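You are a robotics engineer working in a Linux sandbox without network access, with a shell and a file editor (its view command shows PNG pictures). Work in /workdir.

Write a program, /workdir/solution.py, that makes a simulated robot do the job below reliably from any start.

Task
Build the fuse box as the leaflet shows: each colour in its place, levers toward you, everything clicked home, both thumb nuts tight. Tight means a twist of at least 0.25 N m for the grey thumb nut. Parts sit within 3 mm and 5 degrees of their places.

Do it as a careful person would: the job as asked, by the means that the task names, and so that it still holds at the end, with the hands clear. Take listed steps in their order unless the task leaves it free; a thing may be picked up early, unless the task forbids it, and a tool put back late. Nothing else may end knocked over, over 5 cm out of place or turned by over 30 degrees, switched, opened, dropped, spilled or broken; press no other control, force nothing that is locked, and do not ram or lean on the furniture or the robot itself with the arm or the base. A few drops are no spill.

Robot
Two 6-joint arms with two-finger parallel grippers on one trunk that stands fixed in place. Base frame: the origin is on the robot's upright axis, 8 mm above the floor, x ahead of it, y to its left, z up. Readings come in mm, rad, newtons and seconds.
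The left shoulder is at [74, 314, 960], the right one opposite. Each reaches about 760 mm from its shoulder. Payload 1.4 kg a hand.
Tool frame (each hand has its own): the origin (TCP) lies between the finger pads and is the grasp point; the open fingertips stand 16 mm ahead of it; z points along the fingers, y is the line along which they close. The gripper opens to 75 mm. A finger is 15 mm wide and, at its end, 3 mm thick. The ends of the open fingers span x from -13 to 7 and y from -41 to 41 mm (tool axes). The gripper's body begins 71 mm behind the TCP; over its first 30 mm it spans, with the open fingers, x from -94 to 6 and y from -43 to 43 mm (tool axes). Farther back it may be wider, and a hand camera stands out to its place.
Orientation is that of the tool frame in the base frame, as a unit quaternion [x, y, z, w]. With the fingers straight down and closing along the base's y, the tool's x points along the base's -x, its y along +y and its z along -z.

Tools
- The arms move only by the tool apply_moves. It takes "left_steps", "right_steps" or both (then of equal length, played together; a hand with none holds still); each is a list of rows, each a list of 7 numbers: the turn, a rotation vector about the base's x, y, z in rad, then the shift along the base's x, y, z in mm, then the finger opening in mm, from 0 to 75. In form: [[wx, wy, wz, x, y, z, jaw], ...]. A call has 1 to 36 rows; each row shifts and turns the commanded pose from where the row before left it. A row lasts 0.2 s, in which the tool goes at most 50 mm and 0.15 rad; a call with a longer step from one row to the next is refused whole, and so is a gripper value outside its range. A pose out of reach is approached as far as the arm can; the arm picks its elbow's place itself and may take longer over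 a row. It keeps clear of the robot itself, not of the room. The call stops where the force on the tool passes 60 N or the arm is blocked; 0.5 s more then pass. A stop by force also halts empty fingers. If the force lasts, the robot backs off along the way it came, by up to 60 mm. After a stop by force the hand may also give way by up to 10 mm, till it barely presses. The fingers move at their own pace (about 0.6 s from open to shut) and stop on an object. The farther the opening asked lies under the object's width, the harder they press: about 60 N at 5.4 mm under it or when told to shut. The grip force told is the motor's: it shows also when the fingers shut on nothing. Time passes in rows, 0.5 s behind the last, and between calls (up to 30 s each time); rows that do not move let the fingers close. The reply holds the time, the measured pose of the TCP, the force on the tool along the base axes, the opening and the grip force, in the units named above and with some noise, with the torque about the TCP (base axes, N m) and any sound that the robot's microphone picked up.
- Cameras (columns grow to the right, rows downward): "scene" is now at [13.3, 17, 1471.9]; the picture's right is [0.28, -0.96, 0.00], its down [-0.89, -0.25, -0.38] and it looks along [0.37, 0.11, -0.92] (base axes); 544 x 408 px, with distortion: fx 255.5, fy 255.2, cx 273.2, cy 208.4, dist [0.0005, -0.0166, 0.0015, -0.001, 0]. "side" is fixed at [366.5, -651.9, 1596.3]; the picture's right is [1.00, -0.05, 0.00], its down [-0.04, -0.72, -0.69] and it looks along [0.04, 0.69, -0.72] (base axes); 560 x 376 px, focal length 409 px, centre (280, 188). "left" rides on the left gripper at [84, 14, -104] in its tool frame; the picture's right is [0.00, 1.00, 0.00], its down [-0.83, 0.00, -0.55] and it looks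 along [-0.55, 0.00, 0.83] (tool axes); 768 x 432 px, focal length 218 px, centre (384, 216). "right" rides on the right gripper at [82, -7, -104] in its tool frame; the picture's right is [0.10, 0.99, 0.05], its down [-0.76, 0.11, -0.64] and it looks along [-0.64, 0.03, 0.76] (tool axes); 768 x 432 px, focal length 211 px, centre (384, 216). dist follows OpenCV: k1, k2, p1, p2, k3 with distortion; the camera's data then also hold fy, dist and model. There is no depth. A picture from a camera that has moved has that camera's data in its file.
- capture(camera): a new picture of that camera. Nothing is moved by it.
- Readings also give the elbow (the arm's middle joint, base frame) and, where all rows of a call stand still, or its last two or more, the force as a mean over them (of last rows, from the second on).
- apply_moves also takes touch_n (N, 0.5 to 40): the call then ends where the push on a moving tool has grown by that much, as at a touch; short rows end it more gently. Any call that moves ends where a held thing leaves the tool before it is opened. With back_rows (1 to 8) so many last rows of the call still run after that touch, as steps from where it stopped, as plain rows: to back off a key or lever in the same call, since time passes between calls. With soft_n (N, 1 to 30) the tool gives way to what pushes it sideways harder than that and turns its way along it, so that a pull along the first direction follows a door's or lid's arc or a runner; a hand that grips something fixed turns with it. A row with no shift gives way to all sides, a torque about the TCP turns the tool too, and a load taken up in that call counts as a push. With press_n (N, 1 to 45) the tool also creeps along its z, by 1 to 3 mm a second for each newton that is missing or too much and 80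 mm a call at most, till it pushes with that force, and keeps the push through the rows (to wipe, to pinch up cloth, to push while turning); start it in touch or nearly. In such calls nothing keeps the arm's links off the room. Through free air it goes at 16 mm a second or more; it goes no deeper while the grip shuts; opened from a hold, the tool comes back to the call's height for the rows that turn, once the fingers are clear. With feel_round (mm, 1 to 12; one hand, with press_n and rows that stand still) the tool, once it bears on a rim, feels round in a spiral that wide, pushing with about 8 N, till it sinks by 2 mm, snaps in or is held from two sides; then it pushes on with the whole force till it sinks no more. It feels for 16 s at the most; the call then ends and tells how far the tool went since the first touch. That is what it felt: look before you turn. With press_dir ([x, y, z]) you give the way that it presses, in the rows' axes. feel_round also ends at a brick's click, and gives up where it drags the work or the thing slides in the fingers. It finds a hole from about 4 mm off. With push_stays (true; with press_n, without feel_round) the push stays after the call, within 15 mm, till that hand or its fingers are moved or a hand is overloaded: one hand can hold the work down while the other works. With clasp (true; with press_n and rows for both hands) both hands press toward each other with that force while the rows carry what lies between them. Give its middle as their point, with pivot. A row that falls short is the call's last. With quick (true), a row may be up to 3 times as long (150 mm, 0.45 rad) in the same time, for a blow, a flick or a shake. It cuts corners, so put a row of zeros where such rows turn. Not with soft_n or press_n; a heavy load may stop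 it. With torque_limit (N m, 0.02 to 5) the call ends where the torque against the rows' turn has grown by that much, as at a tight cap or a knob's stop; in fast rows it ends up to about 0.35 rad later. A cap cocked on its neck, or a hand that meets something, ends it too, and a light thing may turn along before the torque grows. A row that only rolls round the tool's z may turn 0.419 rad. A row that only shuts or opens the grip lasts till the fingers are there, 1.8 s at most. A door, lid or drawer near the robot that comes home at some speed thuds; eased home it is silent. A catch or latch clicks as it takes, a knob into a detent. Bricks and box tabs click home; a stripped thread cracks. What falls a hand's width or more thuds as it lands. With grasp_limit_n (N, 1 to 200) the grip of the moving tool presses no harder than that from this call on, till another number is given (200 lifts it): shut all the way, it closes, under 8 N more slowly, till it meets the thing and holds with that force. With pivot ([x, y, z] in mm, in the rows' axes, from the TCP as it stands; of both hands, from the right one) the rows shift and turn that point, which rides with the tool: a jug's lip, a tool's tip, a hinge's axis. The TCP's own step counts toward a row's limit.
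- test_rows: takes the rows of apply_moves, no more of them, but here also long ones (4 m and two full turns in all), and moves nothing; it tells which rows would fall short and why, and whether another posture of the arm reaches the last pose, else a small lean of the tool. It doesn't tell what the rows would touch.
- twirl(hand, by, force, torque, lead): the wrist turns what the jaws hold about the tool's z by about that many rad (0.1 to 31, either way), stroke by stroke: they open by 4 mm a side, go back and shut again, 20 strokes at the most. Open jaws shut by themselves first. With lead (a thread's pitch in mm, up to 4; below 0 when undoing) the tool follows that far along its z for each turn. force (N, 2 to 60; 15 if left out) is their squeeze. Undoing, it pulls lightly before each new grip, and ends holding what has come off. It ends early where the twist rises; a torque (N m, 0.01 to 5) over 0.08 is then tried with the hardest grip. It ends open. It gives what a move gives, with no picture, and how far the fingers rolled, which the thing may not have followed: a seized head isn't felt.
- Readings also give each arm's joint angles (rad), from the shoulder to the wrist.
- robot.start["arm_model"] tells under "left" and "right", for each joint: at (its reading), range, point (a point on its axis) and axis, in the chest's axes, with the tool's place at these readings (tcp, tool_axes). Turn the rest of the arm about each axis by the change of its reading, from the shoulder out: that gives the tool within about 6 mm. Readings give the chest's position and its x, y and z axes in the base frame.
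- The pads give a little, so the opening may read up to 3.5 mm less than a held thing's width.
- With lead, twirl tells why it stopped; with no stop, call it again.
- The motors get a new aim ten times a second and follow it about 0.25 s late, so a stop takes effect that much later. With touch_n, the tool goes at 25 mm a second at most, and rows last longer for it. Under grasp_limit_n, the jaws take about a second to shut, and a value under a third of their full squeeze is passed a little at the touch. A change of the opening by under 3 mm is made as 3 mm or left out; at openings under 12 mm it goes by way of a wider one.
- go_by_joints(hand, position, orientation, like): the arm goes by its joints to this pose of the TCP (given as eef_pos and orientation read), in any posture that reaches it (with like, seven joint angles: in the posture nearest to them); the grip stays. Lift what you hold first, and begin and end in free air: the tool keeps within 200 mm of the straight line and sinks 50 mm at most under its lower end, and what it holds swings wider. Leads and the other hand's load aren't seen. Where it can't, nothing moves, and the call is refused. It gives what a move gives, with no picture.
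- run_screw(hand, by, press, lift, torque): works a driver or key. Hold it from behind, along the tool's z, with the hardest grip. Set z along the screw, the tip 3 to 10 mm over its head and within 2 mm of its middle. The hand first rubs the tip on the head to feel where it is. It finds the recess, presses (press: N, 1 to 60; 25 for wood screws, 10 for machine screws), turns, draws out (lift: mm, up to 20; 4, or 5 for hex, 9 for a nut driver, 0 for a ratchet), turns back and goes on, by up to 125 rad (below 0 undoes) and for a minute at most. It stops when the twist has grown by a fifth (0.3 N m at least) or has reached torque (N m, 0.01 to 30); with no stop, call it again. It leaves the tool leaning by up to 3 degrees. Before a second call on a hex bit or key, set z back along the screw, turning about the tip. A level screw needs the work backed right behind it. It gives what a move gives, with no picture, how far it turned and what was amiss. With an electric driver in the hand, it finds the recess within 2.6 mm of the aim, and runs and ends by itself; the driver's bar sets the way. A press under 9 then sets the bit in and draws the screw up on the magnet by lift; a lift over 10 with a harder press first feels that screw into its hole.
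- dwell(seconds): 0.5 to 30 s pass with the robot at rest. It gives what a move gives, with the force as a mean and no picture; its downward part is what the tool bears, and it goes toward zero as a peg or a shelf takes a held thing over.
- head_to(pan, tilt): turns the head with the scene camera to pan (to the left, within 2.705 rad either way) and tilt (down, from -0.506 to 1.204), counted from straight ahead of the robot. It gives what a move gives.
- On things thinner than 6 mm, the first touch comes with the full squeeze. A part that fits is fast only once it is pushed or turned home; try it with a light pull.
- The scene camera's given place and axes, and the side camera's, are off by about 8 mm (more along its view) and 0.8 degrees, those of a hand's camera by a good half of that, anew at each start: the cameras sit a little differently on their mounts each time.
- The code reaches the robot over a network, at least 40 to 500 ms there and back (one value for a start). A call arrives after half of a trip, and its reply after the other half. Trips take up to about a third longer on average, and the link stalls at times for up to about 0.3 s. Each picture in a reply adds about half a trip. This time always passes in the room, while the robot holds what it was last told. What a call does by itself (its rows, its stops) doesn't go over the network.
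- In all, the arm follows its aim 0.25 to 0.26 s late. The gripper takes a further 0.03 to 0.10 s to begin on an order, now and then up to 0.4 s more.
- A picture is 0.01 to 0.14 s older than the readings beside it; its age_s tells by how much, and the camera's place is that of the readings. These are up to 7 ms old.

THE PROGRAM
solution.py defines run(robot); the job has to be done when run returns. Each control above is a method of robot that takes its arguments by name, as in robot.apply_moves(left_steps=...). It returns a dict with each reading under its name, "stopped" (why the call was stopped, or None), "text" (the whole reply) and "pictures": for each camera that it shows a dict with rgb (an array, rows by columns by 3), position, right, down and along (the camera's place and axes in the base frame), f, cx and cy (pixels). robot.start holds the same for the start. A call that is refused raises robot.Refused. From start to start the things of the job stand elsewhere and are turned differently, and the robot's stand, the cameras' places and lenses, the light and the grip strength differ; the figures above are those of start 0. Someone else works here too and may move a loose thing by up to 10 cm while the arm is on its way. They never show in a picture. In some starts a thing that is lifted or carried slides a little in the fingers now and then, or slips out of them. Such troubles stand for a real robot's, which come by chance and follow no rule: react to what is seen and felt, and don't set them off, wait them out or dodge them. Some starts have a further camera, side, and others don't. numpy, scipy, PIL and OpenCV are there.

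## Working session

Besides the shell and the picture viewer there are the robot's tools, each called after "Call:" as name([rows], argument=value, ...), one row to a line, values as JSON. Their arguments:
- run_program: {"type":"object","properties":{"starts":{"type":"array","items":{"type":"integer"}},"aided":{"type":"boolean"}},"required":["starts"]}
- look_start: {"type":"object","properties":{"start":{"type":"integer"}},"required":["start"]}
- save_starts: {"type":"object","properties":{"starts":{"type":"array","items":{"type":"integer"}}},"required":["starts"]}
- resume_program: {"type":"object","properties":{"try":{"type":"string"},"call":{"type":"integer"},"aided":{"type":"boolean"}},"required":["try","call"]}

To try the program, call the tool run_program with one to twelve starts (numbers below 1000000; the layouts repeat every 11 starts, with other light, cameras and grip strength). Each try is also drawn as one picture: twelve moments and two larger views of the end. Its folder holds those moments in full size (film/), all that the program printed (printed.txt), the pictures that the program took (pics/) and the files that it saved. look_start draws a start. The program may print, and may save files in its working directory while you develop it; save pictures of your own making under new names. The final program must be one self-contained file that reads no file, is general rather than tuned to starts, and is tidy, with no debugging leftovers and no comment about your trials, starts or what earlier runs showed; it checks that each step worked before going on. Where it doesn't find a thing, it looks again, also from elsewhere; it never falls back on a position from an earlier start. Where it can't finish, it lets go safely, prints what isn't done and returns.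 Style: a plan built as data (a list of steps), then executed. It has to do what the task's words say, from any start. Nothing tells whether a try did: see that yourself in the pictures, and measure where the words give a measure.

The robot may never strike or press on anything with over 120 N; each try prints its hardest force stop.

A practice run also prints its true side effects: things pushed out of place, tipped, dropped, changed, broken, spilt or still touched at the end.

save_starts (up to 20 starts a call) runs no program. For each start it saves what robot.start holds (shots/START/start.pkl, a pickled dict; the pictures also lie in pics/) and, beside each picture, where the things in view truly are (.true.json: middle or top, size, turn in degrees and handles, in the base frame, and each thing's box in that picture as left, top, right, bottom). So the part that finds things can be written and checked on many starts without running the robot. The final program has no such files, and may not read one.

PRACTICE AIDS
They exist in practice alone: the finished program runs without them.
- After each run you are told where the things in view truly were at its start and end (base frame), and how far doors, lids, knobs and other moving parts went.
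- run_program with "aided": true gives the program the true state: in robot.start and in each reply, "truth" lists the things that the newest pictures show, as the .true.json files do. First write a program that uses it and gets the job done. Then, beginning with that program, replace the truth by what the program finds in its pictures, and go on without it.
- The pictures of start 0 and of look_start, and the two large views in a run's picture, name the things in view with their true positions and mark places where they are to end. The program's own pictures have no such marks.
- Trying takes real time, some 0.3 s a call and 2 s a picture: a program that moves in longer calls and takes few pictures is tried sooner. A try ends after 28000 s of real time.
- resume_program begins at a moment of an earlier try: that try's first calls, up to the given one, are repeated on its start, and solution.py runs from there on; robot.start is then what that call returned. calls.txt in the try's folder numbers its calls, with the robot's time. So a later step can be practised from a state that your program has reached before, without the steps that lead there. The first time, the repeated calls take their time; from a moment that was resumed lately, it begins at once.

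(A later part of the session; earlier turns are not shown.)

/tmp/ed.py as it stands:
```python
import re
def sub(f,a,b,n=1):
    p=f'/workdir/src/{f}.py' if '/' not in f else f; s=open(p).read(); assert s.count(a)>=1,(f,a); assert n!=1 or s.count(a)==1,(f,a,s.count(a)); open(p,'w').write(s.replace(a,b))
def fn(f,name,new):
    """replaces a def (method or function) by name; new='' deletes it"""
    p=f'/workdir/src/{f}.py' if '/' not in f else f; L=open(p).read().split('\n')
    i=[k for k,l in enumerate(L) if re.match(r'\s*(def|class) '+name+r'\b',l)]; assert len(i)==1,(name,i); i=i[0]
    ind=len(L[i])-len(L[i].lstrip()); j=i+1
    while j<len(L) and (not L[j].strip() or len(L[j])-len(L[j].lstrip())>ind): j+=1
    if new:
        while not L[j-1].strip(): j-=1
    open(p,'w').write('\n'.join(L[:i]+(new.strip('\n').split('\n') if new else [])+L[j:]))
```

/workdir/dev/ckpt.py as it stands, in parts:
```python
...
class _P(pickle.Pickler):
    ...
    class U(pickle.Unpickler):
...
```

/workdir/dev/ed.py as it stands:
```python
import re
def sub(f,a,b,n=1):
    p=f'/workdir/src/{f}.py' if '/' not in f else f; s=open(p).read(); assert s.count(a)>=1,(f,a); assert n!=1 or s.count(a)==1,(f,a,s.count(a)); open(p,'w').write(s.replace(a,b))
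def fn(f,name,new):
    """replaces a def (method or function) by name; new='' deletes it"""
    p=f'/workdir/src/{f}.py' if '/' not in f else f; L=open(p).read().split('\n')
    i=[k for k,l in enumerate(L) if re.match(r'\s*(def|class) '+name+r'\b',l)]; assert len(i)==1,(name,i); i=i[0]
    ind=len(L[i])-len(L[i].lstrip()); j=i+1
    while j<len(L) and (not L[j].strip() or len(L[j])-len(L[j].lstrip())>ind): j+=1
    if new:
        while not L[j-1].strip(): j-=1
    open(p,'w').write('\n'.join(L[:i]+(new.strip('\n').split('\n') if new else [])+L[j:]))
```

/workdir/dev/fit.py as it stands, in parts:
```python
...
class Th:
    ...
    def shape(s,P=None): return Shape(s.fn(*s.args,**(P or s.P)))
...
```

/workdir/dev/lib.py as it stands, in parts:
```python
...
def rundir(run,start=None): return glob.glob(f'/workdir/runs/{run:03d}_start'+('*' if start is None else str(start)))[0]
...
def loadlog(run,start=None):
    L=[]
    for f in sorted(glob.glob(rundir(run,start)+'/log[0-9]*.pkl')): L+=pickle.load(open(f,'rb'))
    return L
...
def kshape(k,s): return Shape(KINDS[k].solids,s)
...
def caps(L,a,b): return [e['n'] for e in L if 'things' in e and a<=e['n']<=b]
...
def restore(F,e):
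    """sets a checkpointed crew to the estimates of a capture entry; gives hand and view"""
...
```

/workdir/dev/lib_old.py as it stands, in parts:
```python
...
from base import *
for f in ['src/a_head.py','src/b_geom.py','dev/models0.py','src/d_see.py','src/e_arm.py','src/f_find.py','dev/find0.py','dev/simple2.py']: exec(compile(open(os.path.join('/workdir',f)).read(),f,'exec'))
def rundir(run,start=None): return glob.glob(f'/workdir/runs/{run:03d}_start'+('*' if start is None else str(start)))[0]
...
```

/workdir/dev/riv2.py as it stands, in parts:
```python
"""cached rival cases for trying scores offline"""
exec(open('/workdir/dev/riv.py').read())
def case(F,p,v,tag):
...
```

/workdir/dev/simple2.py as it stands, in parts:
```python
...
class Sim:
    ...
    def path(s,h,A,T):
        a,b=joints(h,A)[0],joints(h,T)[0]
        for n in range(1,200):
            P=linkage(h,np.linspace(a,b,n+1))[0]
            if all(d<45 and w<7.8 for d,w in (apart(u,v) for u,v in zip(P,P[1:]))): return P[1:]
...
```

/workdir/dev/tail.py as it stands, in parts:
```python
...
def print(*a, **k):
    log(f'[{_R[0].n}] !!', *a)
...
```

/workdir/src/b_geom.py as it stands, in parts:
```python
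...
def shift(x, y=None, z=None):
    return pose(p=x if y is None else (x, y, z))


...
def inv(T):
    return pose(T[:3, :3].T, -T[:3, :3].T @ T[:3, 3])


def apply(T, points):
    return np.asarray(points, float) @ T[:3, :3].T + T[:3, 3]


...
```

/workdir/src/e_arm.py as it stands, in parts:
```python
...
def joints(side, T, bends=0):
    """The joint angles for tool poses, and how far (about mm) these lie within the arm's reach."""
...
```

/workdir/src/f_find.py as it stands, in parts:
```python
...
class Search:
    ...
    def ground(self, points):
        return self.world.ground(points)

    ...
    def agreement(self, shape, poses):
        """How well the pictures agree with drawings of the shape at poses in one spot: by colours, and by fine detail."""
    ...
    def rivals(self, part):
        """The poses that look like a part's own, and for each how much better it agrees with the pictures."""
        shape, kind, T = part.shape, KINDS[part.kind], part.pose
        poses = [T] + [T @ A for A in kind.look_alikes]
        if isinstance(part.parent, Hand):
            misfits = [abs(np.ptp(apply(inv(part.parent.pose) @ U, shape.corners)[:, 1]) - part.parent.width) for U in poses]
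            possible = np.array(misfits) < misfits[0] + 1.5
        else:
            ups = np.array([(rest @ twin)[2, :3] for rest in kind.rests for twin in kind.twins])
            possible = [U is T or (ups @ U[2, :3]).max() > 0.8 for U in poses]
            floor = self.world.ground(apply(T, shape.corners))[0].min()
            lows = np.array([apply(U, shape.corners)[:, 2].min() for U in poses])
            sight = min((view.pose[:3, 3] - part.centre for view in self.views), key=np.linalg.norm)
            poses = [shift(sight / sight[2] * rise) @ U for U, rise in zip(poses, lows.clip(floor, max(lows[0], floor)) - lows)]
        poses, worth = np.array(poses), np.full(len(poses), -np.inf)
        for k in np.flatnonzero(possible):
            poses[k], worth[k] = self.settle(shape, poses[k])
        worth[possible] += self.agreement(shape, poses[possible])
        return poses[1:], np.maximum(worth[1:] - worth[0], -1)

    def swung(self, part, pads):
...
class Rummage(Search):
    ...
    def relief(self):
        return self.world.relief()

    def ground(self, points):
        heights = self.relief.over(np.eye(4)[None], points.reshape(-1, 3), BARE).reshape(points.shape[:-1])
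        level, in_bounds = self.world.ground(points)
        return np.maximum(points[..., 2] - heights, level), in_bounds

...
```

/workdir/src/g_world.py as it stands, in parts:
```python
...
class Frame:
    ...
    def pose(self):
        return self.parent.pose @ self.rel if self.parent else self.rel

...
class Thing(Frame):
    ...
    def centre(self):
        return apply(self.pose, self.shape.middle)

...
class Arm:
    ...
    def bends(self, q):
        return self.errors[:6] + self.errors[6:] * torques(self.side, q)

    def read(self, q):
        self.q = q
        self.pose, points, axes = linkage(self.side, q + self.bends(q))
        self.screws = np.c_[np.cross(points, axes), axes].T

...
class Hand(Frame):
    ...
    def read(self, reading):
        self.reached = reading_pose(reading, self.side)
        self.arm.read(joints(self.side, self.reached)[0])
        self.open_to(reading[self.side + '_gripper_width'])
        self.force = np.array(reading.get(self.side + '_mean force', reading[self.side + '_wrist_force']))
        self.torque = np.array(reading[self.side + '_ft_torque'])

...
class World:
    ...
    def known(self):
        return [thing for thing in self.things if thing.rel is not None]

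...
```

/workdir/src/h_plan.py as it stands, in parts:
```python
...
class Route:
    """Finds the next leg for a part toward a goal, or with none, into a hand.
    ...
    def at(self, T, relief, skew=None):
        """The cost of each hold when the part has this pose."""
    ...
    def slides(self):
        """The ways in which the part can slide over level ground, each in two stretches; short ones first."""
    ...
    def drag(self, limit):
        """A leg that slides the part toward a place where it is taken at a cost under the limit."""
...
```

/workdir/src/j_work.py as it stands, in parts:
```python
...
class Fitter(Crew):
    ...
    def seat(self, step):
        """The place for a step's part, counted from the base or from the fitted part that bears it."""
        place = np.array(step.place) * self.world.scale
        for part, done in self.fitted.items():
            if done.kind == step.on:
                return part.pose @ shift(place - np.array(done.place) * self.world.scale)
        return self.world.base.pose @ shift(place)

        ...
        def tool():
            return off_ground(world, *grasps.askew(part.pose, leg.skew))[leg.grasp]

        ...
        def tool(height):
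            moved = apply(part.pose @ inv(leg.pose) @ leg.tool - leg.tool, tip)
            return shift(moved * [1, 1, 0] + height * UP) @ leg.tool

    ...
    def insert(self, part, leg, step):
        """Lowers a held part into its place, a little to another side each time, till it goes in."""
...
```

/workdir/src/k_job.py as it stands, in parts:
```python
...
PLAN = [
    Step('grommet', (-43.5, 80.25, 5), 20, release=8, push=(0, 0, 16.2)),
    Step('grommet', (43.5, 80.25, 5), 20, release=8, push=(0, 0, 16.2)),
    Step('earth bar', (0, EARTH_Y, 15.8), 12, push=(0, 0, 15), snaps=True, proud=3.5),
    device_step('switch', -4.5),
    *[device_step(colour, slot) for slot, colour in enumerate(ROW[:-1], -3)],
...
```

```bash
cd /workdir; cat > /tmp/t.py <<'EOF'
for st,n0,n,kind in [(36,948,973,'nut'),(36,973,997,'nut'),(36,1451,1476,'nut'),(36,1484,1508,'nut'),(34,None,1136,'nut'),(38,None,149,'switch'),(38,None,157,'switch')]:
    L=loadlog(26,st); D={e['n']:e for e in L}
    cks=sorted(int(os.path.basename(f)[2:6]) for f in glob.glob(rundir(26,st)+'/ck*pick*')); n0=max(c for c in cks if c<n)
    F=ck(26,st,n0); c=caps(L,n0,n)[-1]; h,v=restore(F,D[c]); p=min((p for p in F.world.known() if p.kind==kind),key=lambda p:np.linalg.norm(p.centre-h.pose[:3,3]))
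    T0=h.pose; last=max(m for m in range(c-5,c) if 'left_eef_pos' in D[m]['r']); h.read(D[last]['r']); h.rel=inv(h.arm.pose)@T0
    print(st,n,kind,'tool z',h.pose[:3,2].round(2),'q',np.degrees(h.arm.q).round(),'bends',np.degrees(h.arm.bends(h.arm.q)).round(1))
    for m in [last]+list(range(c+1,n+1)):
        h.read(D[m]['r']); print('  ',m,'part in tool',apply(inv(h.pose),p.centre).round(1),'tool',h.pose[:3,3].round(1),h.force.round(),'margin %.1f'%joints(h.side,h.reached)[1])
EOF
./q "exec(open('/tmp/t.py').read())"; cat src/e_arm.py
```

```text
36 973 nut tool z [ 0.69 -0.07 -0.72] q [-22.  75.  40.  15.  80. -12.] bends [3.4 0.8 0.2 5.2 0.7 1.8]
   969 part in tool [-10.   -2.7  20.1] tool [684.  105.4 760.8] [ 5. -2. -0.] margin 3.6
   971 part in tool [-7.2 -2.5 20.1] tool [686.  105.1 762.6] [-5.  4.  2.] margin 2.7
   972 part in tool [-10.5  -1.5  19.2] tool [684.2 104.3 759.8] [ 6. -2.  1.] margin 3.6
   973 part in tool [-7.1 -2.2 20.2] tool [686.  104.9 762.9] [ 7. -2. -1.] margin 1.4
36 997 nut tool z [ 0.75  0.05 -0.66] q [-20.  78.  38.  12.  74. -16.] bends [3.4 0.9 0.2 5.2 0.7 1.8]
   993 part in tool [-10.6  -4.3  26.9] tool [710.4 144.8 763. ] [-4.  2. -0.] margin 1.4
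   995 part in tool [-13.   -5.5  25.1] tool [710.  145.8 760. ] [ 6. -1. -0.] margin 2.1
   996 part in tool [-14.2  -6.8  25.7] tool [708.7 146.8 759.8] [-9.  3.  1.] margin 0.8
   997 part in tool [-13.8  -5.9  25.7] tool [709.  145.9 759.8] [-8.  4.  0.] margin 2.0
36 1476 nut tool z [ 0.74  0.01 -0.67] q [-19.  77.  40.  10.  77. -13.] bends [3.4 0.8 0.2 5.2 0.7 1.8]
   1472 part in tool [-15.2  -4.8  28.1] tool [708.4 147.7 760.1] [-4.  1.  1.] margin 3.9
   1474 part in tool [-12.8  -4.2  25.7] tool [711.8 147.2 760.1] [-14.   5.   3.] margin 1.4
   1475 part in tool [-12.3  -4.4  25.7] tool [712.  147.6 760.3] [13. -4. -2.] margin 2.8
   1476 part in tool [-13.6  -5.3  25.8] tool [711.1 148.5 759.5] [ 7. -2.  0.] margin 2.8
36 1508 nut tool z [ 0.75 -0.04 -0.66] q [-18.  77.  39.  10.  81. -10.] bends [3.4 0.8 0.3 5.1 0.7 1.8]
   1504 part in tool [-9.1 -2.3 25. ] tool [715.3 150.8 762.5] [-6.  2.  2.] margin 2.4
   1506 part in tool [-11.1  -2.3  23.3] tool [715.3 150.7 759.9] [ 6. -1.  0.] margin 2.5
   1507 part in tool [-9.1 -2.2 23. ] tool [716.8 150.6 761.1] [-6.  2.  0.] margin 1.9
   1508 part in tool [-10.2  -1.6  22.1] tool [716.7 150.  759.5] [ 6. -1. -0.] margin 2.6
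34 1136 nut tool z [ 0.35  0.15 -0.93] q [-20.  71.  41.  53.  73. -43.] bends [-0.8 -0.3  1.3 -1.8  1.5  0.4]
   1132 part in tool [-2.2 -3.8 20.8] tool [581.1 116.4 766.6] [ 1. -1.  2.] margin 4.7
   1134 part in tool [-1.  -2.6 15.5] tool [584.5 116.6 762.1] [-5.  3.  1.] margin 2.1
   1135 part in tool [-0.9 -2.1 15.8] tool [584.7 116.  762.5] [-3.  2.  0.] margin 0.6
   1136 part in tool [-0.9 -2.1 15.8] tool [584.7 116.  762.5] [-5.  2. -0.] margin 0.6
38 149 switch tool z [ 0.68 -0.35 -0.64] q [ -0.  53.  86.  -7. 111.  19.] bends [ 1.6  0.6 -0.4  2.1  0.3  1.4]
   148 part in tool [11.  -2.4 21.1] tool [638.9 267.7 781. ] [-1.  0.  8.] margin 89.2
38 157 switch tool z [ 0.56 -0.28 -0.78] q [ -2.  58.  68.  15. 106.  20.] bends [ 1.7  0.5 -0.1  1.8  0.4  1.3]
   156 part in tool [ 0.6  0.2 30.4] tool [644.5 265.3 783.3] [-4.  0.  6.] margin 47.4

# --------------------------------------------------------------------------------------------
# The arms' geometry
# --------------------------------------------------------------------------------------------

SIDES = ('left', 'right')
ROOT = {'left': np.array([60, 300, 959.9]), 'right': np.array([60, -300, 959.9])}
UPPER, FORE, BEND, LINK = 264.0, np.hypot(60, 245), np.arctan2(60, 245), 74.0
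WRIST = np.array([-44.0, 0.0, -166.3])      # the wrist's centre in the tool frame
LOWEST = np.array([-2.58, -1.535, 0.035, -1.535, 0.035, -2.059])
HIGHEST = np.array([2.58, 2.059, 3.054, 1.535, 3.106, 2.059])
GIVE = np.array([0.17, 0.16, 0.15, 2.5, 4.5, 4.5]) * DEG      # how far each motor yields to 1 N m
FLEX = np.array([0, 0.03, 0.08, 0.07, 0.43, 0]) * DEG         # and each joint beyond what the motor reads
RESERVE = 10.0      # of the reach stays unused, because a straight arm strays from its readings
STRETCHED = np.array([0, 1.0, 1.2, 0.6, 1.57, 0])     # a usual posture at work


def dot(a, b):
    return (a * b).sum(-1)


def joints(side, T, bends=0):
    """The joint angles for tool poses, and how far (about mm) these lie within the arm's reach."""
    x, z = T[..., :3, 0], T[..., :3, 2]
    wrist = T[..., :3, 3] + T[..., :3, :3] @ WRIST - ROOT[side]
    out = unit(wrist * [1, 1, 0])
    lean = np.arctan2(dot(z, out), z[..., 2]) % (2 * np.pi)
    r, h = dot(wrist, out) - 20 - LINK * np.sin(lean), wrist[..., 2] - LINK * np.cos(lean)
    elbow = np.arccos(np.clip((r * r + h * h - UPPER ** 2 - FORE ** 2) / (2 * UPPER * FORE), -1, 1))
    shoulder = np.arctan2(r, h) - np.arctan2(FORE * np.sin(elbow), UPPER + FORE * np.cos(elbow))
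    hinge = np.cos(lean)[..., None] * out - np.sin(lean)[..., None] * UP
    q = np.stack([np.arctan2(out[..., 1], out[..., 0]), shoulder, elbow + BEND, lean - shoulder - elbow - BEND,
                  np.arccos(np.clip(dot(z, np.cross(UP, out)), -1, 1)),
                  np.arctan2(dot(np.cross(hinge, x), z), dot(hinge, x))], -1) - bends
    return q, np.minimum(UPPER + FORE - RESERVE - np.hypot(r, h), 150 * np.minimum(q - LOWEST, HIGHEST - q).min(-1))


def linkage(side, q):
    """For joint angles: the tool's pose, and a point on each joint's axis and that axis."""
    q = np.moveaxis(np.asarray(q, float), -1, 0)[..., None]
    out = np.concatenate([np.cos(q[0]), np.sin(q[0]), 0 * q[0]], -1)
    across = np.cross(UP, out)

    def toward(angle):
        return np.sin(angle) * out + np.cos(angle) * UP

    lean = q[1] + q[2] + q[3]
    shoulder = ROOT[side] + 20 * out
    elbow = shoulder + UPPER * toward(q[1])
    fore = elbow + FORE * toward(q[1] + q[2] - BEND)
    wrist = fore + LINK * toward(lean)
    hinge = toward(lean + np.pi / 2)
    z = np.sin(q[4]) * toward(lean) + np.cos(q[4]) * across
    x = np.cos(q[5]) * hinge + np.sin(q[5]) * np.cross(z, hinge)
    T = np.zeros(out.shape[:-1] + (4, 4))
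    T[..., :3, :3], T[..., 3, 3] = np.stack([x, np.cross(z, x), z], -1), 1
    T[..., :3, 3] = wrist - T[..., :3, :3] @ WRIST
    points = np.stack([ROOT[side] + 0 * out, shoulder, elbow, fore, wrist, wrist], -2)
    return T, points, np.stack([UP + 0 * out, across, across, across, hinge, z], -2)


def torques(side, q):
    """About the torque of the arm's own weight on each joint, in N m."""
    T, points, axes = linkage(side, q)
    masses = [(1.2, 1, points[1:3].mean(0)), (0.9, 2, points[2:4].mean(0)), (0.5, 3, points[3:5].mean(0)),
              (0.75, 5, apply(T, [-40, 0, -105]))]
    return sum(dot(axes, np.cross(centre - points, -UP)) * kg * 0.00981 * (np.arange(6) <= last)
               for kg, last, centre in masses)


def leverage(side, q, point):
    """The torque on each joint (N m) for 1 N along each axis, at a point of the tool."""
    T, points, axes = linkage(side, q)
    return np.cross(axes, apply(T, point) - points) / 1000


def flexed(side, q, force, point):
    """Where a point of the tool is when a force acts on it."""
    return apply(linkage(side, q + FLEX * (leverage(side, q, point) @ force))[0], point)


def braced(side, aim, force, point):
    """The aim with which the arm stays where it is under a force at a point of the tool."""
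    q = joints(side, shift(-0.3 * force * UP) @ aim)[0]
    return linkage(side, np.clip(q - GIVE * (leverage(side, q, point) @ force), LOWEST + 0.01, HIGHEST - 0.01))[0]
```

```bash
cd /workdir; cat src/h_plan.py; cat /tmp/det.txt
```

```text
# --------------------------------------------------------------------------------------------
# Free space, grasps and routes
# --------------------------------------------------------------------------------------------

MARGINS = ((1, 0), (2, 0), (4, 0), (7, 2), (8, 8), (16, 16))       # aside and up
BARE, SLIM, FAIR, SAFE, CLEAR, WIDE = range(6)


def skin(solids, spacing):
    """Points all over the faces of some solids."""
    points = []
    for low, high, _ in solids:
        sides = [(low[i - 1], low[i], high[i], high[i - 1]) for i in range(len(low))]
        for a, b, c, d in sides + [ring[::len(ring) // 4] for ring in (low, high)]:
            u, v = (np.linspace(0, 1, int(np.linalg.norm(ends, axis=1).max() / spacing) + 2)
                    for ends in ([b - a, c - d], [d - a, c - b]))
            u, v = u[:, None, None], v[:, None]
            points.append(((a + u * (b - a)) * (1 - v) + (d + u * (c - d)) * v).reshape(-1, 3))
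    return np.unique(np.vstack(points).round(1), axis=0).astype(np.float32)


@cache
def hand_points():
    """Groups of points on a shut hand: where, how they move with the opening, and which margins they want."""
    body = [block((-94, 6), 43, (-101, -71), 'hand'), block((68, 97), 24, (-122, -88), 'hand'),
            drum(-44, 0, 29, (-130, -101), 'hand', 8), drum(-44, 0, 42, (-205, -130), 'hand', 8)]
    groups = [(skin(fingers_model(0, [0]), 3), 0.5, (BARE, SLIM, FAIR)),
              (skin(fingers_model(0, [1]), 5), 0.5, (BARE, SLIM, FAIR)),
              (skin(fingers_model(0, [2, 3]), 10), 0.5, (FAIR, CLEAR, CLEAR)),
              (skin(body, 16), 0, (SAFE, CLEAR, WIDE))]
    return [(points.T, np.sign(points[:, 1]) * np.float32(rate), margins) for points, rate, margins in groups]


WRIST_MOTOR = skin([drum(0, 0, 41, (0, 82), 'hand', 8)], 20)


def motor_poses(side, poses):
    """For tool poses: those of the wrist's motor, which stands out away from the arm's root."""
    axes, poses = linkage(side, joints(side, poses)[0])[2], poses @ shift(WRIST)
    poses[:, :3, :3] = np.stack([axes[:, 3], np.cross(axes[:, 3], axes[:, 4]), -axes[:, 4]], -1)
    return poses


class Relief:
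    """The heights of some items over a grid of 1 mm, grown by each of the margins."""

    def __init__(self, items, frame):
        self.into = inv(frame)
        corners = np.vstack([apply(self.into @ T, shape.corners) for shape, T in items])
        self.into = shift(*(20 - np.floor(corners.min(0)[:2])), 0) @ self.into
        heights = np.full((np.ptp(corners, axis=0)[:2] + 42).astype(int), -1e4, np.float32)
        for shape, T in items:
            corners, planes = apply(self.into @ T, shape.corners), shape.planes @ inv(self.into @ T)
            for s in range(len(shape.solids)):
                self._raise(heights, corners[slice(*shape.first_corner[s:s + 2])],
                            planes[slice(*shape.first_face[s:s + 2])])
        self.grown = [cv2.dilate(heights, np.ones((2 * aside + 1,) * 2, np.uint8)) + up for aside, up in MARGINS]

    @staticmethod
    def _raise(heights, corners, planes):
        (x0, y0, _), (x1, y1, _) = corners.min(0).astype(int), corners.max(0).astype(int) + 2
        x, y = np.ogrid[x0:x1, y0:y1]
        outline = cv2.convexHull(corners[:, :2].astype(np.float32))[:, 0]
        top = np.full((x1 - x0, y1 - y0), corners[:, 2].max(), np.float32)
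        for a, b, c, d in planes[planes[:, 2] > 0.2]:
            np.minimum(top, -a / c * x - (b * y + d) / c, out=top)
        for (ax, ay), (bx, by) in zip(outline, np.roll(outline, -1, 0)):
            top[(bx - ax) * (y - ay) < (by - ay) * (x - ax)] = -1e4
        np.maximum(heights[x0:x1, y0:y1], top, out=heights[x0:x1, y0:y1])

    def _over(self, points, margins):
        """For each margin, the heights over it of points given by pose, axis and point."""
        rows, columns = self.grown[0].shape
        x, y = (np.clip(points[:, k] + 0.5, 0, top - 1).astype(np.int32) for k, top in enumerate((rows, columns)))
        cell = x * columns + y
        return [points[:, 2] - self.grown[m].take(cell) for m in margins]

    def over(self, poses, points, margin):
        M = self.into @ poses
        return self._over(M[:, :3, :3] @ points.T + M[:, :3, 3:], [margin])[0]

    def cost(self, poses, openings, least=BARE):
        """How tight it is for a hand at each pose: zero if it is well clear, infinite if it would touch."""
        M, openings = (self.into @ poses)[:, :3].astype(np.float32), np.broadcast_to(np.float32(openings), len(poses))
        cost = np.zeros(len(poses))
        for points, rate, margins in hand_points():
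            left = np.flatnonzero(np.isfinite(cost))
            places = M[left, :, :3] @ points + M[left, :, 3:] + (M[left, :, 1] * openings[left, None])[..., None] * rate
            touch, tight, near = (h.min(1) for h in self._over(places, [max(m, least) for m in margins]))
            cost[left] += np.where(touch < 0, np.inf, 1.5 * (tight < 0) + 0.7 * (near < 0))
        for side in SIDES:
            left = np.flatnonzero(np.isfinite(cost))
            cost[left[self.over(motor_poses(side, poses[left]), WRIST_MOTOR, max(SAFE, least)).min(1) < 0]] = np.inf
        return cost


TIP = 14.8
PAD = np.array([[-5.9, TIP], [5.8, TIP], [7.6, 1.8], [-17.5, 1.8]])     # its outline in the tool's x and z
PAD_MIDDLE = np.array([-1.5, 0, 8.5])


class Grasps:
    """The ways to hold a kind of part: tool poses in its frame, with widths, openings and costs."""

    def __init__(self, kind, scale):
        self.shape = Shape(kind.solids, scale)
        found = [grasp for patch in kind.patches for grasp in self._on_patch(patch, scale, kind.slants)]
        self.poses, self.widths, self.skews, self.costs = map(np.array, zip(*found))
        self.openings = np.maximum(self.widths + 9, 15)
        self.points = self.poses[:, :3] @ [*PAD_MIDDLE, 1]
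        self.costs += kind.heft * np.linalg.norm(self.points - self.shape.middle, axis=1)

    @staticmethod
    def _on_patch(patch, scale, slants):
        ranges = np.array([span(patch.x), span(patch.y), span(patch.z)]) * scale
        axis = 'xyz'.index(patch.axis)
        plane, width = [(axis + 1) % 3, (axis + 2) % 3], np.ptp(ranges[axis])
        pad = np.mgrid[-17:8, -0.5:TIP:1].reshape(2, -1).T
        pad = pad[(pad[:, 0] > 0.9 * pad[:, 1] - 19.1) & (pad[:, 0] < 7.9 - 0.14 * pad[:, 1])]
        sizes = np.ptp(ranges[plane], axis=1)
        enough = min(70, 0.25 * sizes.prod(), 5 * sizes.min())
        for angle, sign in itertools.product(np.arange(slants) * 2 * np.pi / slants, (-1, 1)):
            y, z = sign * np.eye(3)[axis], [np.cos(angle), np.sin(angle)] @ np.eye(3)[plane]
            R = np.c_[np.cross(y, z), y, z]
            choices = []
            for k in plane:
                size, ahead = np.ptp(ranges[k]), np.sign(z[k])
                count = 1 if size < 36 else 3 if size < 90 else 7
                spots = ranges[k].mean() + (np.arange(count) - count // 2) * (size - 16) / max(count - 1, 1)
                choices.append(list(spots - R[k] @ PAD_MIDDLE))
                if size < 36 and abs(z[k]) > 0.2:
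                    lead = (ahead * PAD @ R[k, ::2]).max()
                    depths = [size - 0.7, size - 2.5] if size < 15 else [7, 9, 11, 15] + [24] * int(abs(z[k]) < 0.8)
                    choices[-1] += [ranges[k].mean() + ahead * (depth - size / 2 - lead) for depth in depths]
            for place in itertools.product(*choices):
                on = pad @ R[plane][:, ::2].T + place
                on = on[((on > ranges[plane, 0]) & (on < ranges[plane, 1])).all(1)]
                if len(on) >= enough:
                    G = pose(R, ranges.mean(1))
                    G[plane, 3] = place
                    yield G, width, patch.skews, patch.cost + patch.fussy * np.sin(2 * angle) ** 2 + 150 / len(on)

    @cache
    def _open(self, up):
        R = pose(Rotation.align_vectors([UP], [up])[0].as_matrix())
        return np.isfinite(Relief([(self.shape, R)], np.eye(4)).cost(R @ self.poses, self.openings))

    def askew(self, T, degrees):
        """Tool poses and openings for a part at T, swung about a line through the pads where that is allowed."""
        tools, pads = T @ self.poses, apply(T, self.points)
        for axis, direction in zip('xy', T[:3].T):
            some = self.skews == axis
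            tools[some, :3, :3] = spin(direction * degrees * DEG) @ tools[some, :3, :3]
        tools[:, :3, 3] = pads - tools[:, :3, :3] @ PAD_MIDDLE
        return tools, self.openings + (self.skews == 'y') * 14 * abs(np.tan(degrees * DEG))

    def open_at(self, T):
        """Which grasps can be reached from above, as far as the part itself goes, when it has this pose."""
        k = np.argmax(abs(T[2, :3]))
        return self._open(tuple(np.eye(3)[k] * np.sign(T[2, k]))) & (self.poses[:, :3, 2] @ T[2, :3] < -0.2)


@cache
def grasps_of(kind, scale):
    return Grasps(KINDS[kind], scale)


def note_slide(part):
    """Tells whether a part sits in the fingers otherwise than planned, and if so, plans with it as it sits."""
    distance, angle = apart(inv(part.rel) @ shift(PAD_MIDDLE), part.hold @ shift(PAD_MIDDLE))
    if slid := distance > 4 or angle > 7:
        part.hold = inv(part.rel)
    return slid


def flat_pose(world, part):
    """A part's pose, set exactly on the ground, if it is seen to lie there on its broadest face."""
    T, size = part.pose, part.shape.high - part.shape.low
    normal = T[:3, size.argmin()] * np.sign(T[2, size.argmin()])
    centre = np.r_[part.centre[:2], world.ground(part.centre)[0] + size.min() / 2]
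    flat = pose(spin(np.cross(normal, UP)) @ T[:3, :3], centre) @ shift(-part.shape.middle)
    return flat if normal[2] > 0.98 and abs(apply(flat - T, part.shape.corners)[:, 2]).max() < 5 else None


def raised(T, height):
    return shift(0, 0, height) @ T


def reach_cost(hand, poses):
    q, margin = hand.reach(poses)
    return np.where((margin > 3) & (np.sin(q[..., 4]) > 0.3), 10 / np.maximum(margin, 3), np.inf)


BALLS = np.array([[-2, 0, 5, 16], [-10, 0, -20, 23], [-20, 0, -50, 33], [-38, 0, -86, 69], [-42, 0, -160, 66],
                  [80, 0, -105, 28]], float)     # centres and radii of balls that hold a hand


def hand_balls(poses):
    return [(poses[:, :3] @ [x, y, z, 1], radius) for x, y, z, radius in BALLS]


def arm_balls(side, poses):
    points = linkage(side, joints(side, poses)[0])[1]
    return hand_balls(poses) + [(points[:, 2] + k / 5 * (points[:, 3] - points[:, 2]), radius)
                                for k, radius in enumerate((75, 55, 50, 58, 78, 82))]


def least_gap(first, second):
    """The least distance between two sets of balls, for each pair of their poses."""
    return np.min([cdist(a, b) - r - s for a, r in first for b, s in second], axis=0)


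@dataclass
class Leg:
    """One action on a part's way: 'drag', 'pick', 'lay', 'pass' or 'fit'."""
    action: str
    pose: np.ndarray = None     # of the part; for 'fit' it is counted from the part's place
    hand: Hand = None           # the hand that takes it
    grasp: int = None
    skew: float = 0.0
    tool: np.ndarray = None     # the tool's pose on it, and the way by which it is dragged
    way: np.ndarray = None
    cost: float = 0.0
    then: 'Leg' = None          # what follows if the part comes to sit in the fingers as meant


class Route:
    """Finds the next leg for a part toward a goal, or with none, into a hand.

    A hold is a hand and a grasp; costs are arrays over all holds."""
    LAY, PASS = 6.0, 14.0

    def __init__(self, world, part, goal=None, shunned=(), without=()):
        self.world, self.part, self.goal, self.kind = world, part, goal, KINDS[part.kind]
        self.grasps, self.hands = grasps_of(part.kind, world.scale), list(world.hands.values())
        self.relief, self.poses = world.relief([part, *without]), self.grasps.poses.copy()
        self.taking = self.grasps.costs + np.zeros((2, 1))
        for hand, grasp in shunned:
            self.taking[self.hands.index(hand)] += 4 * np.exp(-self.unlike(self.poses[grasp]) / 15)
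        self.held, self.flat = None, flat_pose(world, part)
        if part.parent in self.hands:
            self.held = self.hands.index(part.parent), part.grasp
            note_slide(part)
            self.poses[part.grasp] = part.hold

    def unlike(self, G):
        return np.linalg.norm((self.poses - G)[:, :3] * [30, 30, 30, 1], axis=(1, 2))

    def at(self, T, relief, skew=None):
        """The cost of each hold when the part has this pose."""
        cost, some = np.full((2, len(self.poses)), np.inf), self.grasps.open_at(T)
        tools, openings = T @ self.poses, self.grasps.openings
        if skew is not None:
            tools, openings = self.grasps.askew(T, skew)
            tools, some = off_ground(self.world, tools, openings), some & ((self.grasps.skews != '') | (skew == 0))
        if self.held:
            own = tools[self.held[1]]
            some[self.held[1]] = own[2, 2] < -0.1 and abs(own[2, 1]) < 0.45
        some = np.flatnonzero(some)
        for i, hand in enumerate(self.hands):
            cost[i, some] = np.maximum(reach_cost(hand, tools[some]), reach_cost(hand, raised(tools[some], 35)))
        if relief:
            some = np.flatnonzero(np.isfinite(cost).any(0))
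            cost[:, some] += np.maximum(relief.cost(tools[some], openings[some]), relief.cost(tools[some], self.grasps.widths[some]))
        return cost + 1.5 * (1 + tools[:, 2, 2])

    def pick_ups(self, place, skews=(0, -6, 6, -13, 13, -20, 20, -27, 27, -34, 34)):
        """The ways to take the part from a place: its pose (or a twin), a skew, and the costs."""
        rates = np.where(self.grasps.skews == 'y', 0.025, 0.01)
        return [(place @ twin, skew, self.at(place @ twin, self.relief, skew) + self.taking + rates * skew ** 2)
                for twin in self.kind.twins for skew in (skews if any(self.grasps.skews) else [0])]

    def hindered_by(self, item):
        """Whether the part could hardly be taken from where it lies if this item stood about, too."""
        relief = self.world.relief([self.part], [item])
        return min((self.at(self.part.pose @ twin, relief, 0) + self.taking).min() for twin in self.kind.twins) > 6

    def slides(self):
        """The ways in which the part can slide over level ground, each in two stretches; short ones first."""
        shape, axes = self.part.shape, self.world.board.pose[:3, :2].T
        foot = apply(self.flat, skin([block(*zip(shape.low + 4, shape.high - 4), 'hand')], 8)) * [1, 1, 0]
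        under = -self.relief.over(np.eye(4)[None], foot, BARE)[0]
        foot[:, 2] = np.percentile(under, 45, method='nearest')
        foot = foot[under < foot[:, 2] + 0.6]       # it may slide along what it lies against
        grid = np.moveaxis(np.mgrid[-70:71, -20:21], 0, -1) * 10
        poses = np.array([shift(step @ axes) for step in grid.reshape(-1, 2)])
        close, wide = (self.relief.over(poses, foot, margin).reshape(*grid.shape[:2], -1) for margin in (BARE, WIDE))
        overhang = (close > 2.5).mean(2)
        narrow = (close.min(2) > -0.6) & (overhang <= 1.1 * overhang[70, 20])
        roomy = narrow & (wide.min(2) > -16.6)

        def reached(free, axis):
            blocks = np.cumsum(~free, axis)
            return free & (blocks == blocks.take([free.shape[axis] // 2], axis))

        ways = []
        for first, second in ((0, 1), (1, 0)):
            ends = reached(narrow, first).take([narrow.shape[second] // 2], second) & (reached(roomy, second) | (grid[..., second] == 0))
            ways += [(end[first] * axes[first], end[second] * axes[second]) for end in grid[ends] if end[first] and not (end % 20).any()]
        return sorted(ways, key=lambda way: np.linalg.norm(way, axis=1).sum())

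    def drag(self, limit):
        """A leg that slides the part toward a place where it is taken at a cost under the limit."""
        best = None
        for way in self.slides():
            cost = self.kind.drag + np.linalg.norm(way, axis=1).sum() / 60
            if cost + self.taking.min() > limit:
                break
            cost += min(costs.min() for *_, costs in self.pick_ups(shift(sum(way)) @ self.flat, (0, -20, 20)))
            leg = cost < limit and self.fingertip_leg(way[0])
            if leg:
                best, limit, leg.cost = leg, cost, cost + self.LAY
        return best

    def fingertip_leg(self, way):
        """The leg in which a fingertip on the part's bulkiest solid draws it farthest along a straight way."""
        shape, T, legs = self.part.shape, self.flat, []
        centre, half = (a[np.argmax(shape.boxes[1].prod(1))] for a in shape.boxes)
        length, ahead = min(np.linalg.norm(way), 200), unit(way)
        points = np.unique(centre + np.outer(np.linspace(-1, 1, 9), np.maximum(half - max(half.min(), 7), 0) * (half == half.max())), axis=0)
        points = apply(T, points) - 0.15 * (shape.high - shape.low).min() * ahead     # so that it does not tip over
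        points = points[self.world.ground(points)[0] == self.world.ground(points)[0].max()]
        points[:, 2] -= Relief([(shape, T)], np.eye(4)).over(np.eye(4)[None], points, FAIR)[0]
        levers = points - apply(T, centre)
        swerves = abs(levers @ np.cross(UP, ahead)) / 12 + np.maximum(-levers @ ahead, 0) / 50
        for hand in self.hands:
            tools = np.vstack([on_tiptoe(facing(hand.side, point + ahead * length / 3) @ LEANS, point) for point in points])
            costs = np.repeat(swerves, len(LEANS))
            for distance in np.arange(0, length + 1, 10):
                poses = shift(ahead * distance) @ tools
                cost = np.maximum(reach_cost(hand, poses), reach_cost(hand, raised(poses, -12))) + 3 * (1 + tools[:, 2, 2])
                cost[np.isfinite(cost)] += self.relief.cost(poses[np.isfinite(cost)], 0, SLIM)
                tools, costs = tools[np.isfinite(cost)], np.maximum(cost, costs)[np.isfinite(cost)]
                tools, costs = tools[np.argsort(costs)[:600]], np.sort(costs)[:600]
                if distance and len(costs):
                    legs.append(Leg('drag', T, hand, tool=tools[0], way=ahead * distance, cost=costs[0] + 8 * length / distance))
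        return min(legs, key=lambda leg: leg.cost, default=None)

    def free_places(self, rest):
        """Poses on free level ground for the part, lying in this way."""
        shape, board = self.part.shape, self.world.board.pose
        spots = np.mgrid[250:520:20, -460:461:20, 0:1].reshape(3, -1).T.astype(float)
        spots[:, 2] = self.world.ground(spots)[0]
        poses = np.array([shift(spot) for spot in spots])
        ring = skin([drum(0, 0, min(shape.radius, 60) + 45, (30, 31), 'hand', 8)], 25)
        crowded = 90 * (self.relief.over(poses, ring, WIDE).min(1) < 0)
        foot = skin([block(*abs(apply(rest, shape.corners)[:, :2]).max(0), (0, 0), 'hand')], 12)
        for heading in range(0, 360, 30):
            poses[:, :3, :3] = (board @ turn('z', heading))[:3, :3]
            level = self.relief.over(poses, foot, CLEAR).min(1) > -9
            borne = self.relief.over(poses, foot * 0.9, BARE).max(1) < 1
            for anchor in ([350, 0], [360, 220], [360, -220]):
                cost = np.where(level & borne, np.linalg.norm(spots[:, :2] - anchor, axis=1) + crowded, np.inf)
                if np.isfinite(cost.min()):
                    yield poses[np.argmin(cost)] @ rest

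    def resting(self, turned):
        """The pose of the part, so turned, on level ground at the origin."""
        T = pose(turned[:3, :3]) @ shift(-self.part.shape.middle)
        return raised(T, -apply(T, self.part.shape.corners)[:, 2].min())

    def lay_bys(self):
        """Poses in which the part could be laid to be taken anew, with rough costs."""
        floor = Relief([(Shape([block(270, 270, (-9, 0), 'wood')]), np.eye(4))], np.eye(4))
        for rest in map(self.resting, self.kind.lays or self.kind.rests):
            low = floor.cost(rest @ self.poses, self.grasps.openings)
            yield from ((T, self.at(T, None) + low) for T in self.free_places(rest))

    def put_down(self):
        """A leg that lays a held part on free ground, as low as it can be brought, however it then falls."""
        hand, found = self.part.parent, []
        for pitch in range(-60, 46, 15):
            rest = self.resting(turn('y', 180 - pitch) @ self.part.rel)
            rest = raised(rest, max(2 - apply(rest @ inv(self.part.rel), hand.fingers.shape.corners)[:, 2].min(), 0))
            poses = np.array(list(self.free_places(rest))).reshape(-1, 4, 4)
            tools = poses @ inv(self.part.rel)
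            costs = reach_cost(hand, tools) + self.relief.cost(tools, hand.width + 9) + apply(rest, self.part.shape.middle)[2] / 3
            found += [Leg('lay', T, cost=cost) for T, cost in zip(poses, costs)]
        return min(found, key=lambda leg: leg.cost)

    def passes(self, givers, value):
        """For the holds in `givers`: the cost onward if the other hand takes the part in the air, and how."""
        air = np.tile(shift(420, 0, self.world.board.pose[2, 3] + 190), (500, 1, 1))
        air[:, :3, :3] = Rotation.random(len(air), random_state=0).as_matrix()
        air = air @ shift(-self.part.shape.middle)
        cost, legs = np.full(value.shape, np.inf), {}
        for i, j in ((0, 1), (1, 0)):
            onward = value[j] + self.taking[j]
            gives, takes = np.flatnonzero(givers[i]), np.argsort(onward)[:min(300, np.isfinite(onward).sum())]
            if not len(gives) or not len(takes):
                continue
            ease = []
            for hand, some in ((self.hands[i], gives), (self.hands[j], takes)):
                tools = air[:, None] @ self.poses[some]
                inward = -np.sign(ROOT[hand.side][1]) * tools[..., 1, 2]
                easy = (tools[..., 2, 2] < -0.15) & (inward > 0.1) & (tools[..., 0, :] @ [*WRIST - 60 * UP, 1] > 240)
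                for back in (0, 60):
                    easy[easy] = reach_cost(hand, tools[easy] @ shift(0, 0, -back)) < 0.4
                ease.append(easy)
            common = ease[0].T.astype(np.float32) @ ease[1]
            room = least_gap(hand_balls(self.poses[gives]), hand_balls(self.poses[takes]))
            total = np.where((common > 0) & (room > 3), onward[takes] + 15 / np.maximum(room, 3) + 2 / (common + 1), np.inf)
            for a, b in enumerate(total.argmin(1)):
                cost[i, gives[a]] = total[a, b] + self.PASS
                legs[i, gives[a]] = Leg('pass', air[np.argmax(ease[0][:, a] & ease[1][:, b])], self.hands[j], takes[b])
        return cost, legs

    def next_leg(self):
        pick_ups = [] if self.held else self.pick_ups(self.part.pose if self.flat is None else self.flat)
        start = np.min([cost for *_, cost in pick_ups] + [self.taking + np.inf], axis=0)
        if self.held:
            start[self.held] = 0
        elif self.flat is not None and start.min() > self.taking.min() + self.kind.drag + 2 and (leg := self.drag(start.min())):
            return leg
        value, leg_for = min(self.stages(start), key=lambda stage: (start + stage[0]).min())
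        hold = np.unravel_index(np.argmin(start + value), start.shape)
        if not np.isfinite((start + value)[hold]):
            return None
        if self.held:
            leg = leg_for(hold)
        else:
            T, skew, _ = min(pick_ups, key=lambda way: way[2][hold])
            leg = Leg('pick', T, self.hands[hold[0]], hold[1], skew, then=leg_for(hold))
        leg.cost = (start + value)[hold]
        return leg

    def stages(self, start):
        """The costs onward with ever more changes of hold, each with a function that tells the first leg."""
        if self.goal is None:
            return [(0, lambda hold: None)]
        off_middle = np.linalg.norm((self.grasps.points - self.part.shape.middle)[:, :2], axis=1)
        ends = np.array([self.at(self.goal @ twin, self.relief) for twin in self.kind.twins])
        ends += 0.03 * (off_middle - off_middle.min()) + 2 * (1 + self.poses[:, 2, 2])
        value = ends.min(0)
        stages = [(value, lambda hold: Leg('fit', self.kind.twins[ends[:, hold[0], hold[1]].argmin()]))]
        if (start + value).min() > start.min() + value.min() + self.LAY or not np.isfinite((start + value).min()):
            stages += self.detours(start, value)
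        return stages

    def detours(self, start, direct):
        """The stages in which the part is laid down and taken anew, or passed from hand to hand."""
        poses, costs = map(np.array, zip(*self.lay_bys()))
        checked, stages = set(), []

        def lay(value):
            while True:
                onward = (costs + value + self.taking).min((1, 2)) + self.LAY
                total = costs + onward[:, None, None]
                best = np.argmin((total + start).min((1, 2)))
                if best in checked:
                    stages.append((total.min(0), lambda hold: Leg('lay', poses[total[:, hold[0], hold[1]].argmin()])))
                    return np.minimum(value, total.min(0))
                checked.add(best)
                costs[best] = self.at(poses[best], self.relief)

        once = lay(direct)
        value = lay(once)
        if (start + value).min() > start.min() + direct.min() + self.PASS + self.LAY:
            givers = np.isfinite(start) | np.isfinite(costs).any(0) & (self.taking < self.taking.min() + 5)
            cost, legs = self.passes(givers & (once > direct.min() + self.PASS), once)
            stages.append((cost, lambda hold: legs[hold]))
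            lay(lay(np.minimum(value, cost)))
        return stages


def first_move(world, part, loose, goal=None, shunned=()):
    """The cost of bringing a part, and what to move first, by which leg: it may pay to clear loose neighbours away."""
    def plan(without):
        leg = Route(world, part, goal, shunned, without).next_leg()
        return leg.cost if leg else np.inf, part, leg

    own, loose = plan([]), [other for other in loose if other is not part]
    near = [other for other in loose if np.linalg.norm(other.centre - part.centre) + other.shape.radius < 150 + 2.5 * part.shape.radius]
    if not near or own[0] < 2 * Route.LAY or (free := plan(near)[0]) + Route.LAY + 3 >= own[0]:
        return own
    for other in sorted(near, key=lambda other: -other.shape.radius):
        if plan([each for each in near if each is not other])[0] < free + 2:
            near.remove(other)
    ways = [first_move(world, other, loose) for other in near]
    if not ways or (total := free + sum(Route.LAY + way[0] for way in ways)) >= own[0]:
        return own
    return total, *min(ways, key=lambda way: way[0])[1:]


def facing(side, point):
    """The tool at a point, fingers down, camera toward the arm's root."""
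    x, y, _ = np.asarray(point) - ROOT[side]
    return shift(point) @ turn('z', np.arctan2(y, x) / DEG) @ turn('y', 180)


LEANS = np.array([turn('x', side) @ turn('y', -pitch) @ turn('z', roll) for side in (0, -12, 12, -24, 24)
                  for pitch in range(0, 65, 4) for roll in range(-105, 106, 15)])      # of a tool that faces a point


def lowest_tip(tools):
    """The point (tool frame) with which the shut fingertips would touch level ground."""
    return np.clip(-8 * tools[..., 2, :3], -1, 1) * [5.8, 2.4, 0] + TIP * UP


def on_tiptoe(tools, point):
    """The tool poses, shifted so that their shut fingertips touch a point."""
    tools = tools.copy()
    tools[:, :3, 3] = point - np.einsum('nij,nj->ni', tools[:, :3, :3], lowest_tip(tools))
    return tools


def off_ground(world, tools, openings):
    """The tool poses, raised a little where the fingertips would scrape."""
    tools, cant = tools.copy(), abs(tools[:, 2, 1])
    tips = tools[:, 2, 3] + (tools[:, 2, :3:2] @ PAD.T).min(1) - cant * (openings / 2 + 3.4)
    tools[:, 2, 3] += np.clip(world.ground(tools[:, :3] @ [0, 0, TIP, 1])[0] + 0.2 - tips, 0, 1.5 + 12 * cant)
    return tools
26_35 54s [] ['red 0.02/0.30']
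26_34 64s [('brown busbar', 'd17 tilt2/90')] ['blue 0.09/0.26', 'blue 0.09/0.25', 'yellow 0.04/0.27', 'brown busbar -0.66/0.22']
```

```bash
cd /workdir; sleep 200; cat /tmp/det.txt; cat > /tmp/t.py <<'EOF'
def nutcost(F,p,extra=(),without=()):
    W=F.world; R=Route(W,p); rel=W.relief([p,*without],extra); T=R.flat if R.flat is not None else p.pose
    return min((R.at(T@tw,rel,0)+R.taking).min() for tw in R.kind.twins)
for run,st,n in [(26,36,41),(26,36,1012)]+[(26,s,41) for s in (34,35,38,39,42,52)]+[(25,s,41) for s in (33,37,41,43)]:
    try: F=ck(run,st,n)
    except Exception: print(run,st,'none'); continue
    W=F.world; cov=(kshape('cover',W.scale),F.seat(PLAN[15])); loose=[p for p in W.parts if p not in F.fitted]
    print(st,n,'base',W.base.pose[:3,3].round(),[(p.centre.round().tolist(),round(nutcost(F,p),1),round(nutcost(F,p,(),loose),1),round(nutcost(F,p,[cov],loose),1)) for p in W.parts if p.kind=='nut' and p.rel is not None])
EOF
./q "exec(open('/tmp/t.py').read())" | sed 's/np.float64//g; s/\.0\b//g'
```

```text
26_35 54s [] ['red 0.02/0.30']
26_34 64s [('brown busbar', 'd17 tilt2/90')] ['blue 0.09/0.26', 'blue 0.09/0.25', 'yellow 0.04/0.27', 'brown busbar -0.66/0.22']
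26_38 57s [('blue busbar', 'd8 tilt2/180'), ('grommet', 'd17 tilt23/25')] ['red 0.14/0.24', 'blue busbar -0.41/0.32', 'brown busbar -0.28/0.37']
26_36 61s [('cover', 'd20 tilt0/0'), ('earth bar', 'd19 tilt90/90'), ('grommet', 'd23 tilt1/0'), ('grommet', 'd27 tilt1/0')] ['earth bar 0.18/0.23']
25_37 52s [] []
25_33 58s [('grommet', 'd15 tilt4/0')] ['strip 0.01/0.27', 'blue 0.15/0.23', 'green -0.01/0.25', 'earth bar 0.17/0.22']
26_42 64s [('blue busbar', 'MISSING')] ['strip 0.22/0.21', 'red 0.10/0.27', 'brown busbar 0.04/0.30', 'earth bar 0.08/0.19']
26_39 53s [] []
36 41 base [506. -78. 744.] [([692, 95, 750], (inf), (5), (5)), ([725, 136, 750], (inf), (inf), (inf))]
36 1012 base [511. -71. 747.] [([702, 101, 761], (4.5), (4.5), (4.5)), ([738, 143, 753], (inf), (inf), (inf))]
34 41 base [458. 217. 744.] [([592, 113, 749], (2.9), (2.9), (inf)), ([589, 345, 745], (2.1), (2.1), (2.5))]
35 41 base [450. 141. 747.] [([614, 69, 753], (3.8), (2.8), (4.2)), ([591, 329, 754], (2.1), (2), (2))]
38 41 base [ 474. -114.  748.] [([653, 76, 752], (inf), (2.8), (2.8)), ([681, 45, 752], (inf), (5.6), (5.6))]
39 41 base [487.  79. 749.] [([622, 346, 756], (4.3), (2.1), (2.1)), ([589, 324, 757], (3), (1.9), (1.9))]
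42 41 base [475. 214. 740.] [([621, 328, 752], (2.4), (2.3), (2.3)), ([599, 461, 741], (3.6), (2.2), (2.2))]
52 41 base [456. 224. 754.] [([588, 499, 761], (5.4), (2.1), (2.1)), ([623, 413, 760], (2.8), (2.1), (2.1))]
33 41 base [480. 184. 744.] [([574, 465, 745], (3.5), (2.3), (2.3)), ([613, 110, 745], (5.6), (5.6), (inf))]
37 41 base [510.  13. 752.] [([648, 282, 760], (inf), (2.3), (2.3)), ([683, 167, 761], (inf), (2.9), (3))]
41 41 base [453. 227. 753.] [([582, 500, 757], (5.3), (2.1), (2.1)), ([617, 412, 757], (2.3), (2.1), (2.2))]
43 41 base [489.  20. 748.] [([659, 274, 755], (inf), (2.2), (2.2)), ([650, 221, 755], (inf), (2.2), (2.2))]
```

```bash
cd /workdir; tail -3 /tmp/det.txt; cat > /tmp/e.py <<'EOF'
import sys; sys.path.insert(0,'/workdir/dev')
from ed import *
sub('f_find.py','''        poses = [T] + [T @ A for A in kind.look_alikes]
''','''        poses = np.array([T] + [T @ A for A in kind.look_alikes])
        floor = self.world.ground(apply(T, shape.corners))[0].min()

        def heights():
            return (poses[:, 2, :3] @ shape.corners.T).min(1) + poses[:, 2, 3] - floor

''')
sub('f_find.py','''            possible = [U is T or (ups @ U[2, :3]).max() > 0.8 for U in poses]
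            floor = self.world.ground(apply(T, shape.corners))[0].min()
            lows = np.array([apply(U, shape.corners)[:, 2].min() for U in poses])
''','''            possible = np.r_[True, (poses[1:, 2, :3] @ ups.T).max(1) > 0.8]
''')
sub('f_find.py','''            poses = [shift(sight / sight[2] * rise) @ U for U, rise in zip(poses, lows.clip(floor, max(lows[0], floor)) - lows)]
        poses, worth = np.array(poses), np.full(len(poses), -np.inf)
''','''            poses[:, :3, 3] += np.outer(heights().clip(0, max(heights()[0], 0)) - heights(), sight / sight[2])
        worth = np.full(len(poses), -np.inf)
''')
sub('f_find.py','''        worth[possible] += self.agreement(shape, poses[possible])
''','''        worth[possible] += self.agreement(shape, poses[possible])
        worth -= np.minimum(heights() + 1, 0) ** 2 / 100
''')
EOF
python3 /tmp/e.py; cat > /tmp/t.py <<'EOF'
for n in (1012,1451):
    F=ck(26,36,n); W=F.world; p=max((p for p in W.parts if p.kind=='nut' and p.rel is not None),key=lambda p:p.centre[0])
    R=Route(W,p); print(n,p.centre.round(),fmt(inv(W.board.pose)@p.pose),R.flat is not None)
    if R.flat is None:
        R.flat=shift(*p.centre[:2],W.ground(p.centre)[0])
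    S=R.slides(); print(len(S)); t=time.time(); leg=R.drag(np.inf); print(leg and (leg.cost,leg.way,leg.tool.round(2)),time.time()-t)
EOF
./q "exec(open('/tmp/t.py').read())"
```

```text
25_41 62s [] []
26_52 56s [] []
25_43 47s [] []
1012 [738. 143. 753.] [-244.3, 204.4, -1.8] [0.2, -0.6, 101.7] False
222
(np.float64(33.298419132557854), array([ 24.107, 198.542,  -0.   ]), array([[  0.31,   0.62,   0.72, 722.34],
       [  0.95,  -0.2 ,  -0.25, 137.08],
       [ -0.01,   0.76,  -0.65, 763.7 ],
       [  0.  ,   0.  ,   0.  ,   1.  ]])) 8.409595251083374
1451 [722. 139. 752.] [-238.2, 188.9, -2.8] [0.2, -1.4, -71.0] True
186
(np.float64(29.469688869853734), array([-59.561,   7.243,  -0.   ]), array([[  0.43,   0.64,   0.63, 711.57],
       [  0.9 ,  -0.28,  -0.32, 134.76],
       [ -0.02,   0.71,  -0.7 , 772.84],
       [  0.  ,   0.  ,   0.  ,   1.  ]])) 5.220469236373901Traceback (most recent call last):
  File "/tmp/e.py", line 3, in <module>
    sub('f_find.py','''        poses = [T] + [T @ A for A in kind.look_alikes]
    ~~~^^^^^^^^^^^^^^^^^^^^^^^^^^^^^^^^^^^^^^^^^^^^^^^^^^^^^^^^^^^^^^^^^^^^^^^
    ''','''        poses = np.array([T] + [T @ A for A in kind.look_alikes])
    ^^^^^^^^^^^^^^^^^^^^^^^^^^^^^^^^^^^^^^^^^^^^^^^^^^^^^^^^^^^^^^^^^^^^^^^^
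    ...<4 lines>...
    
    
    ''')
    ^^^^
  File "/workdir/dev/ed.py", line 3, in sub
    p=f'/workdir/src/{f}.py' if '/' not in f else f; s=open(p).read(); assert s.count(a)>=1,(f,a); assert n!=1 or s.count(a)==1,(f,a,s.count(a)); open(p,'w').write(s.replace(a,b))
                                                       ~~~~^^^
FileNotFoundError: [Errno 2] No such file or directory: '/workdir/src/f_find.py.py'
```

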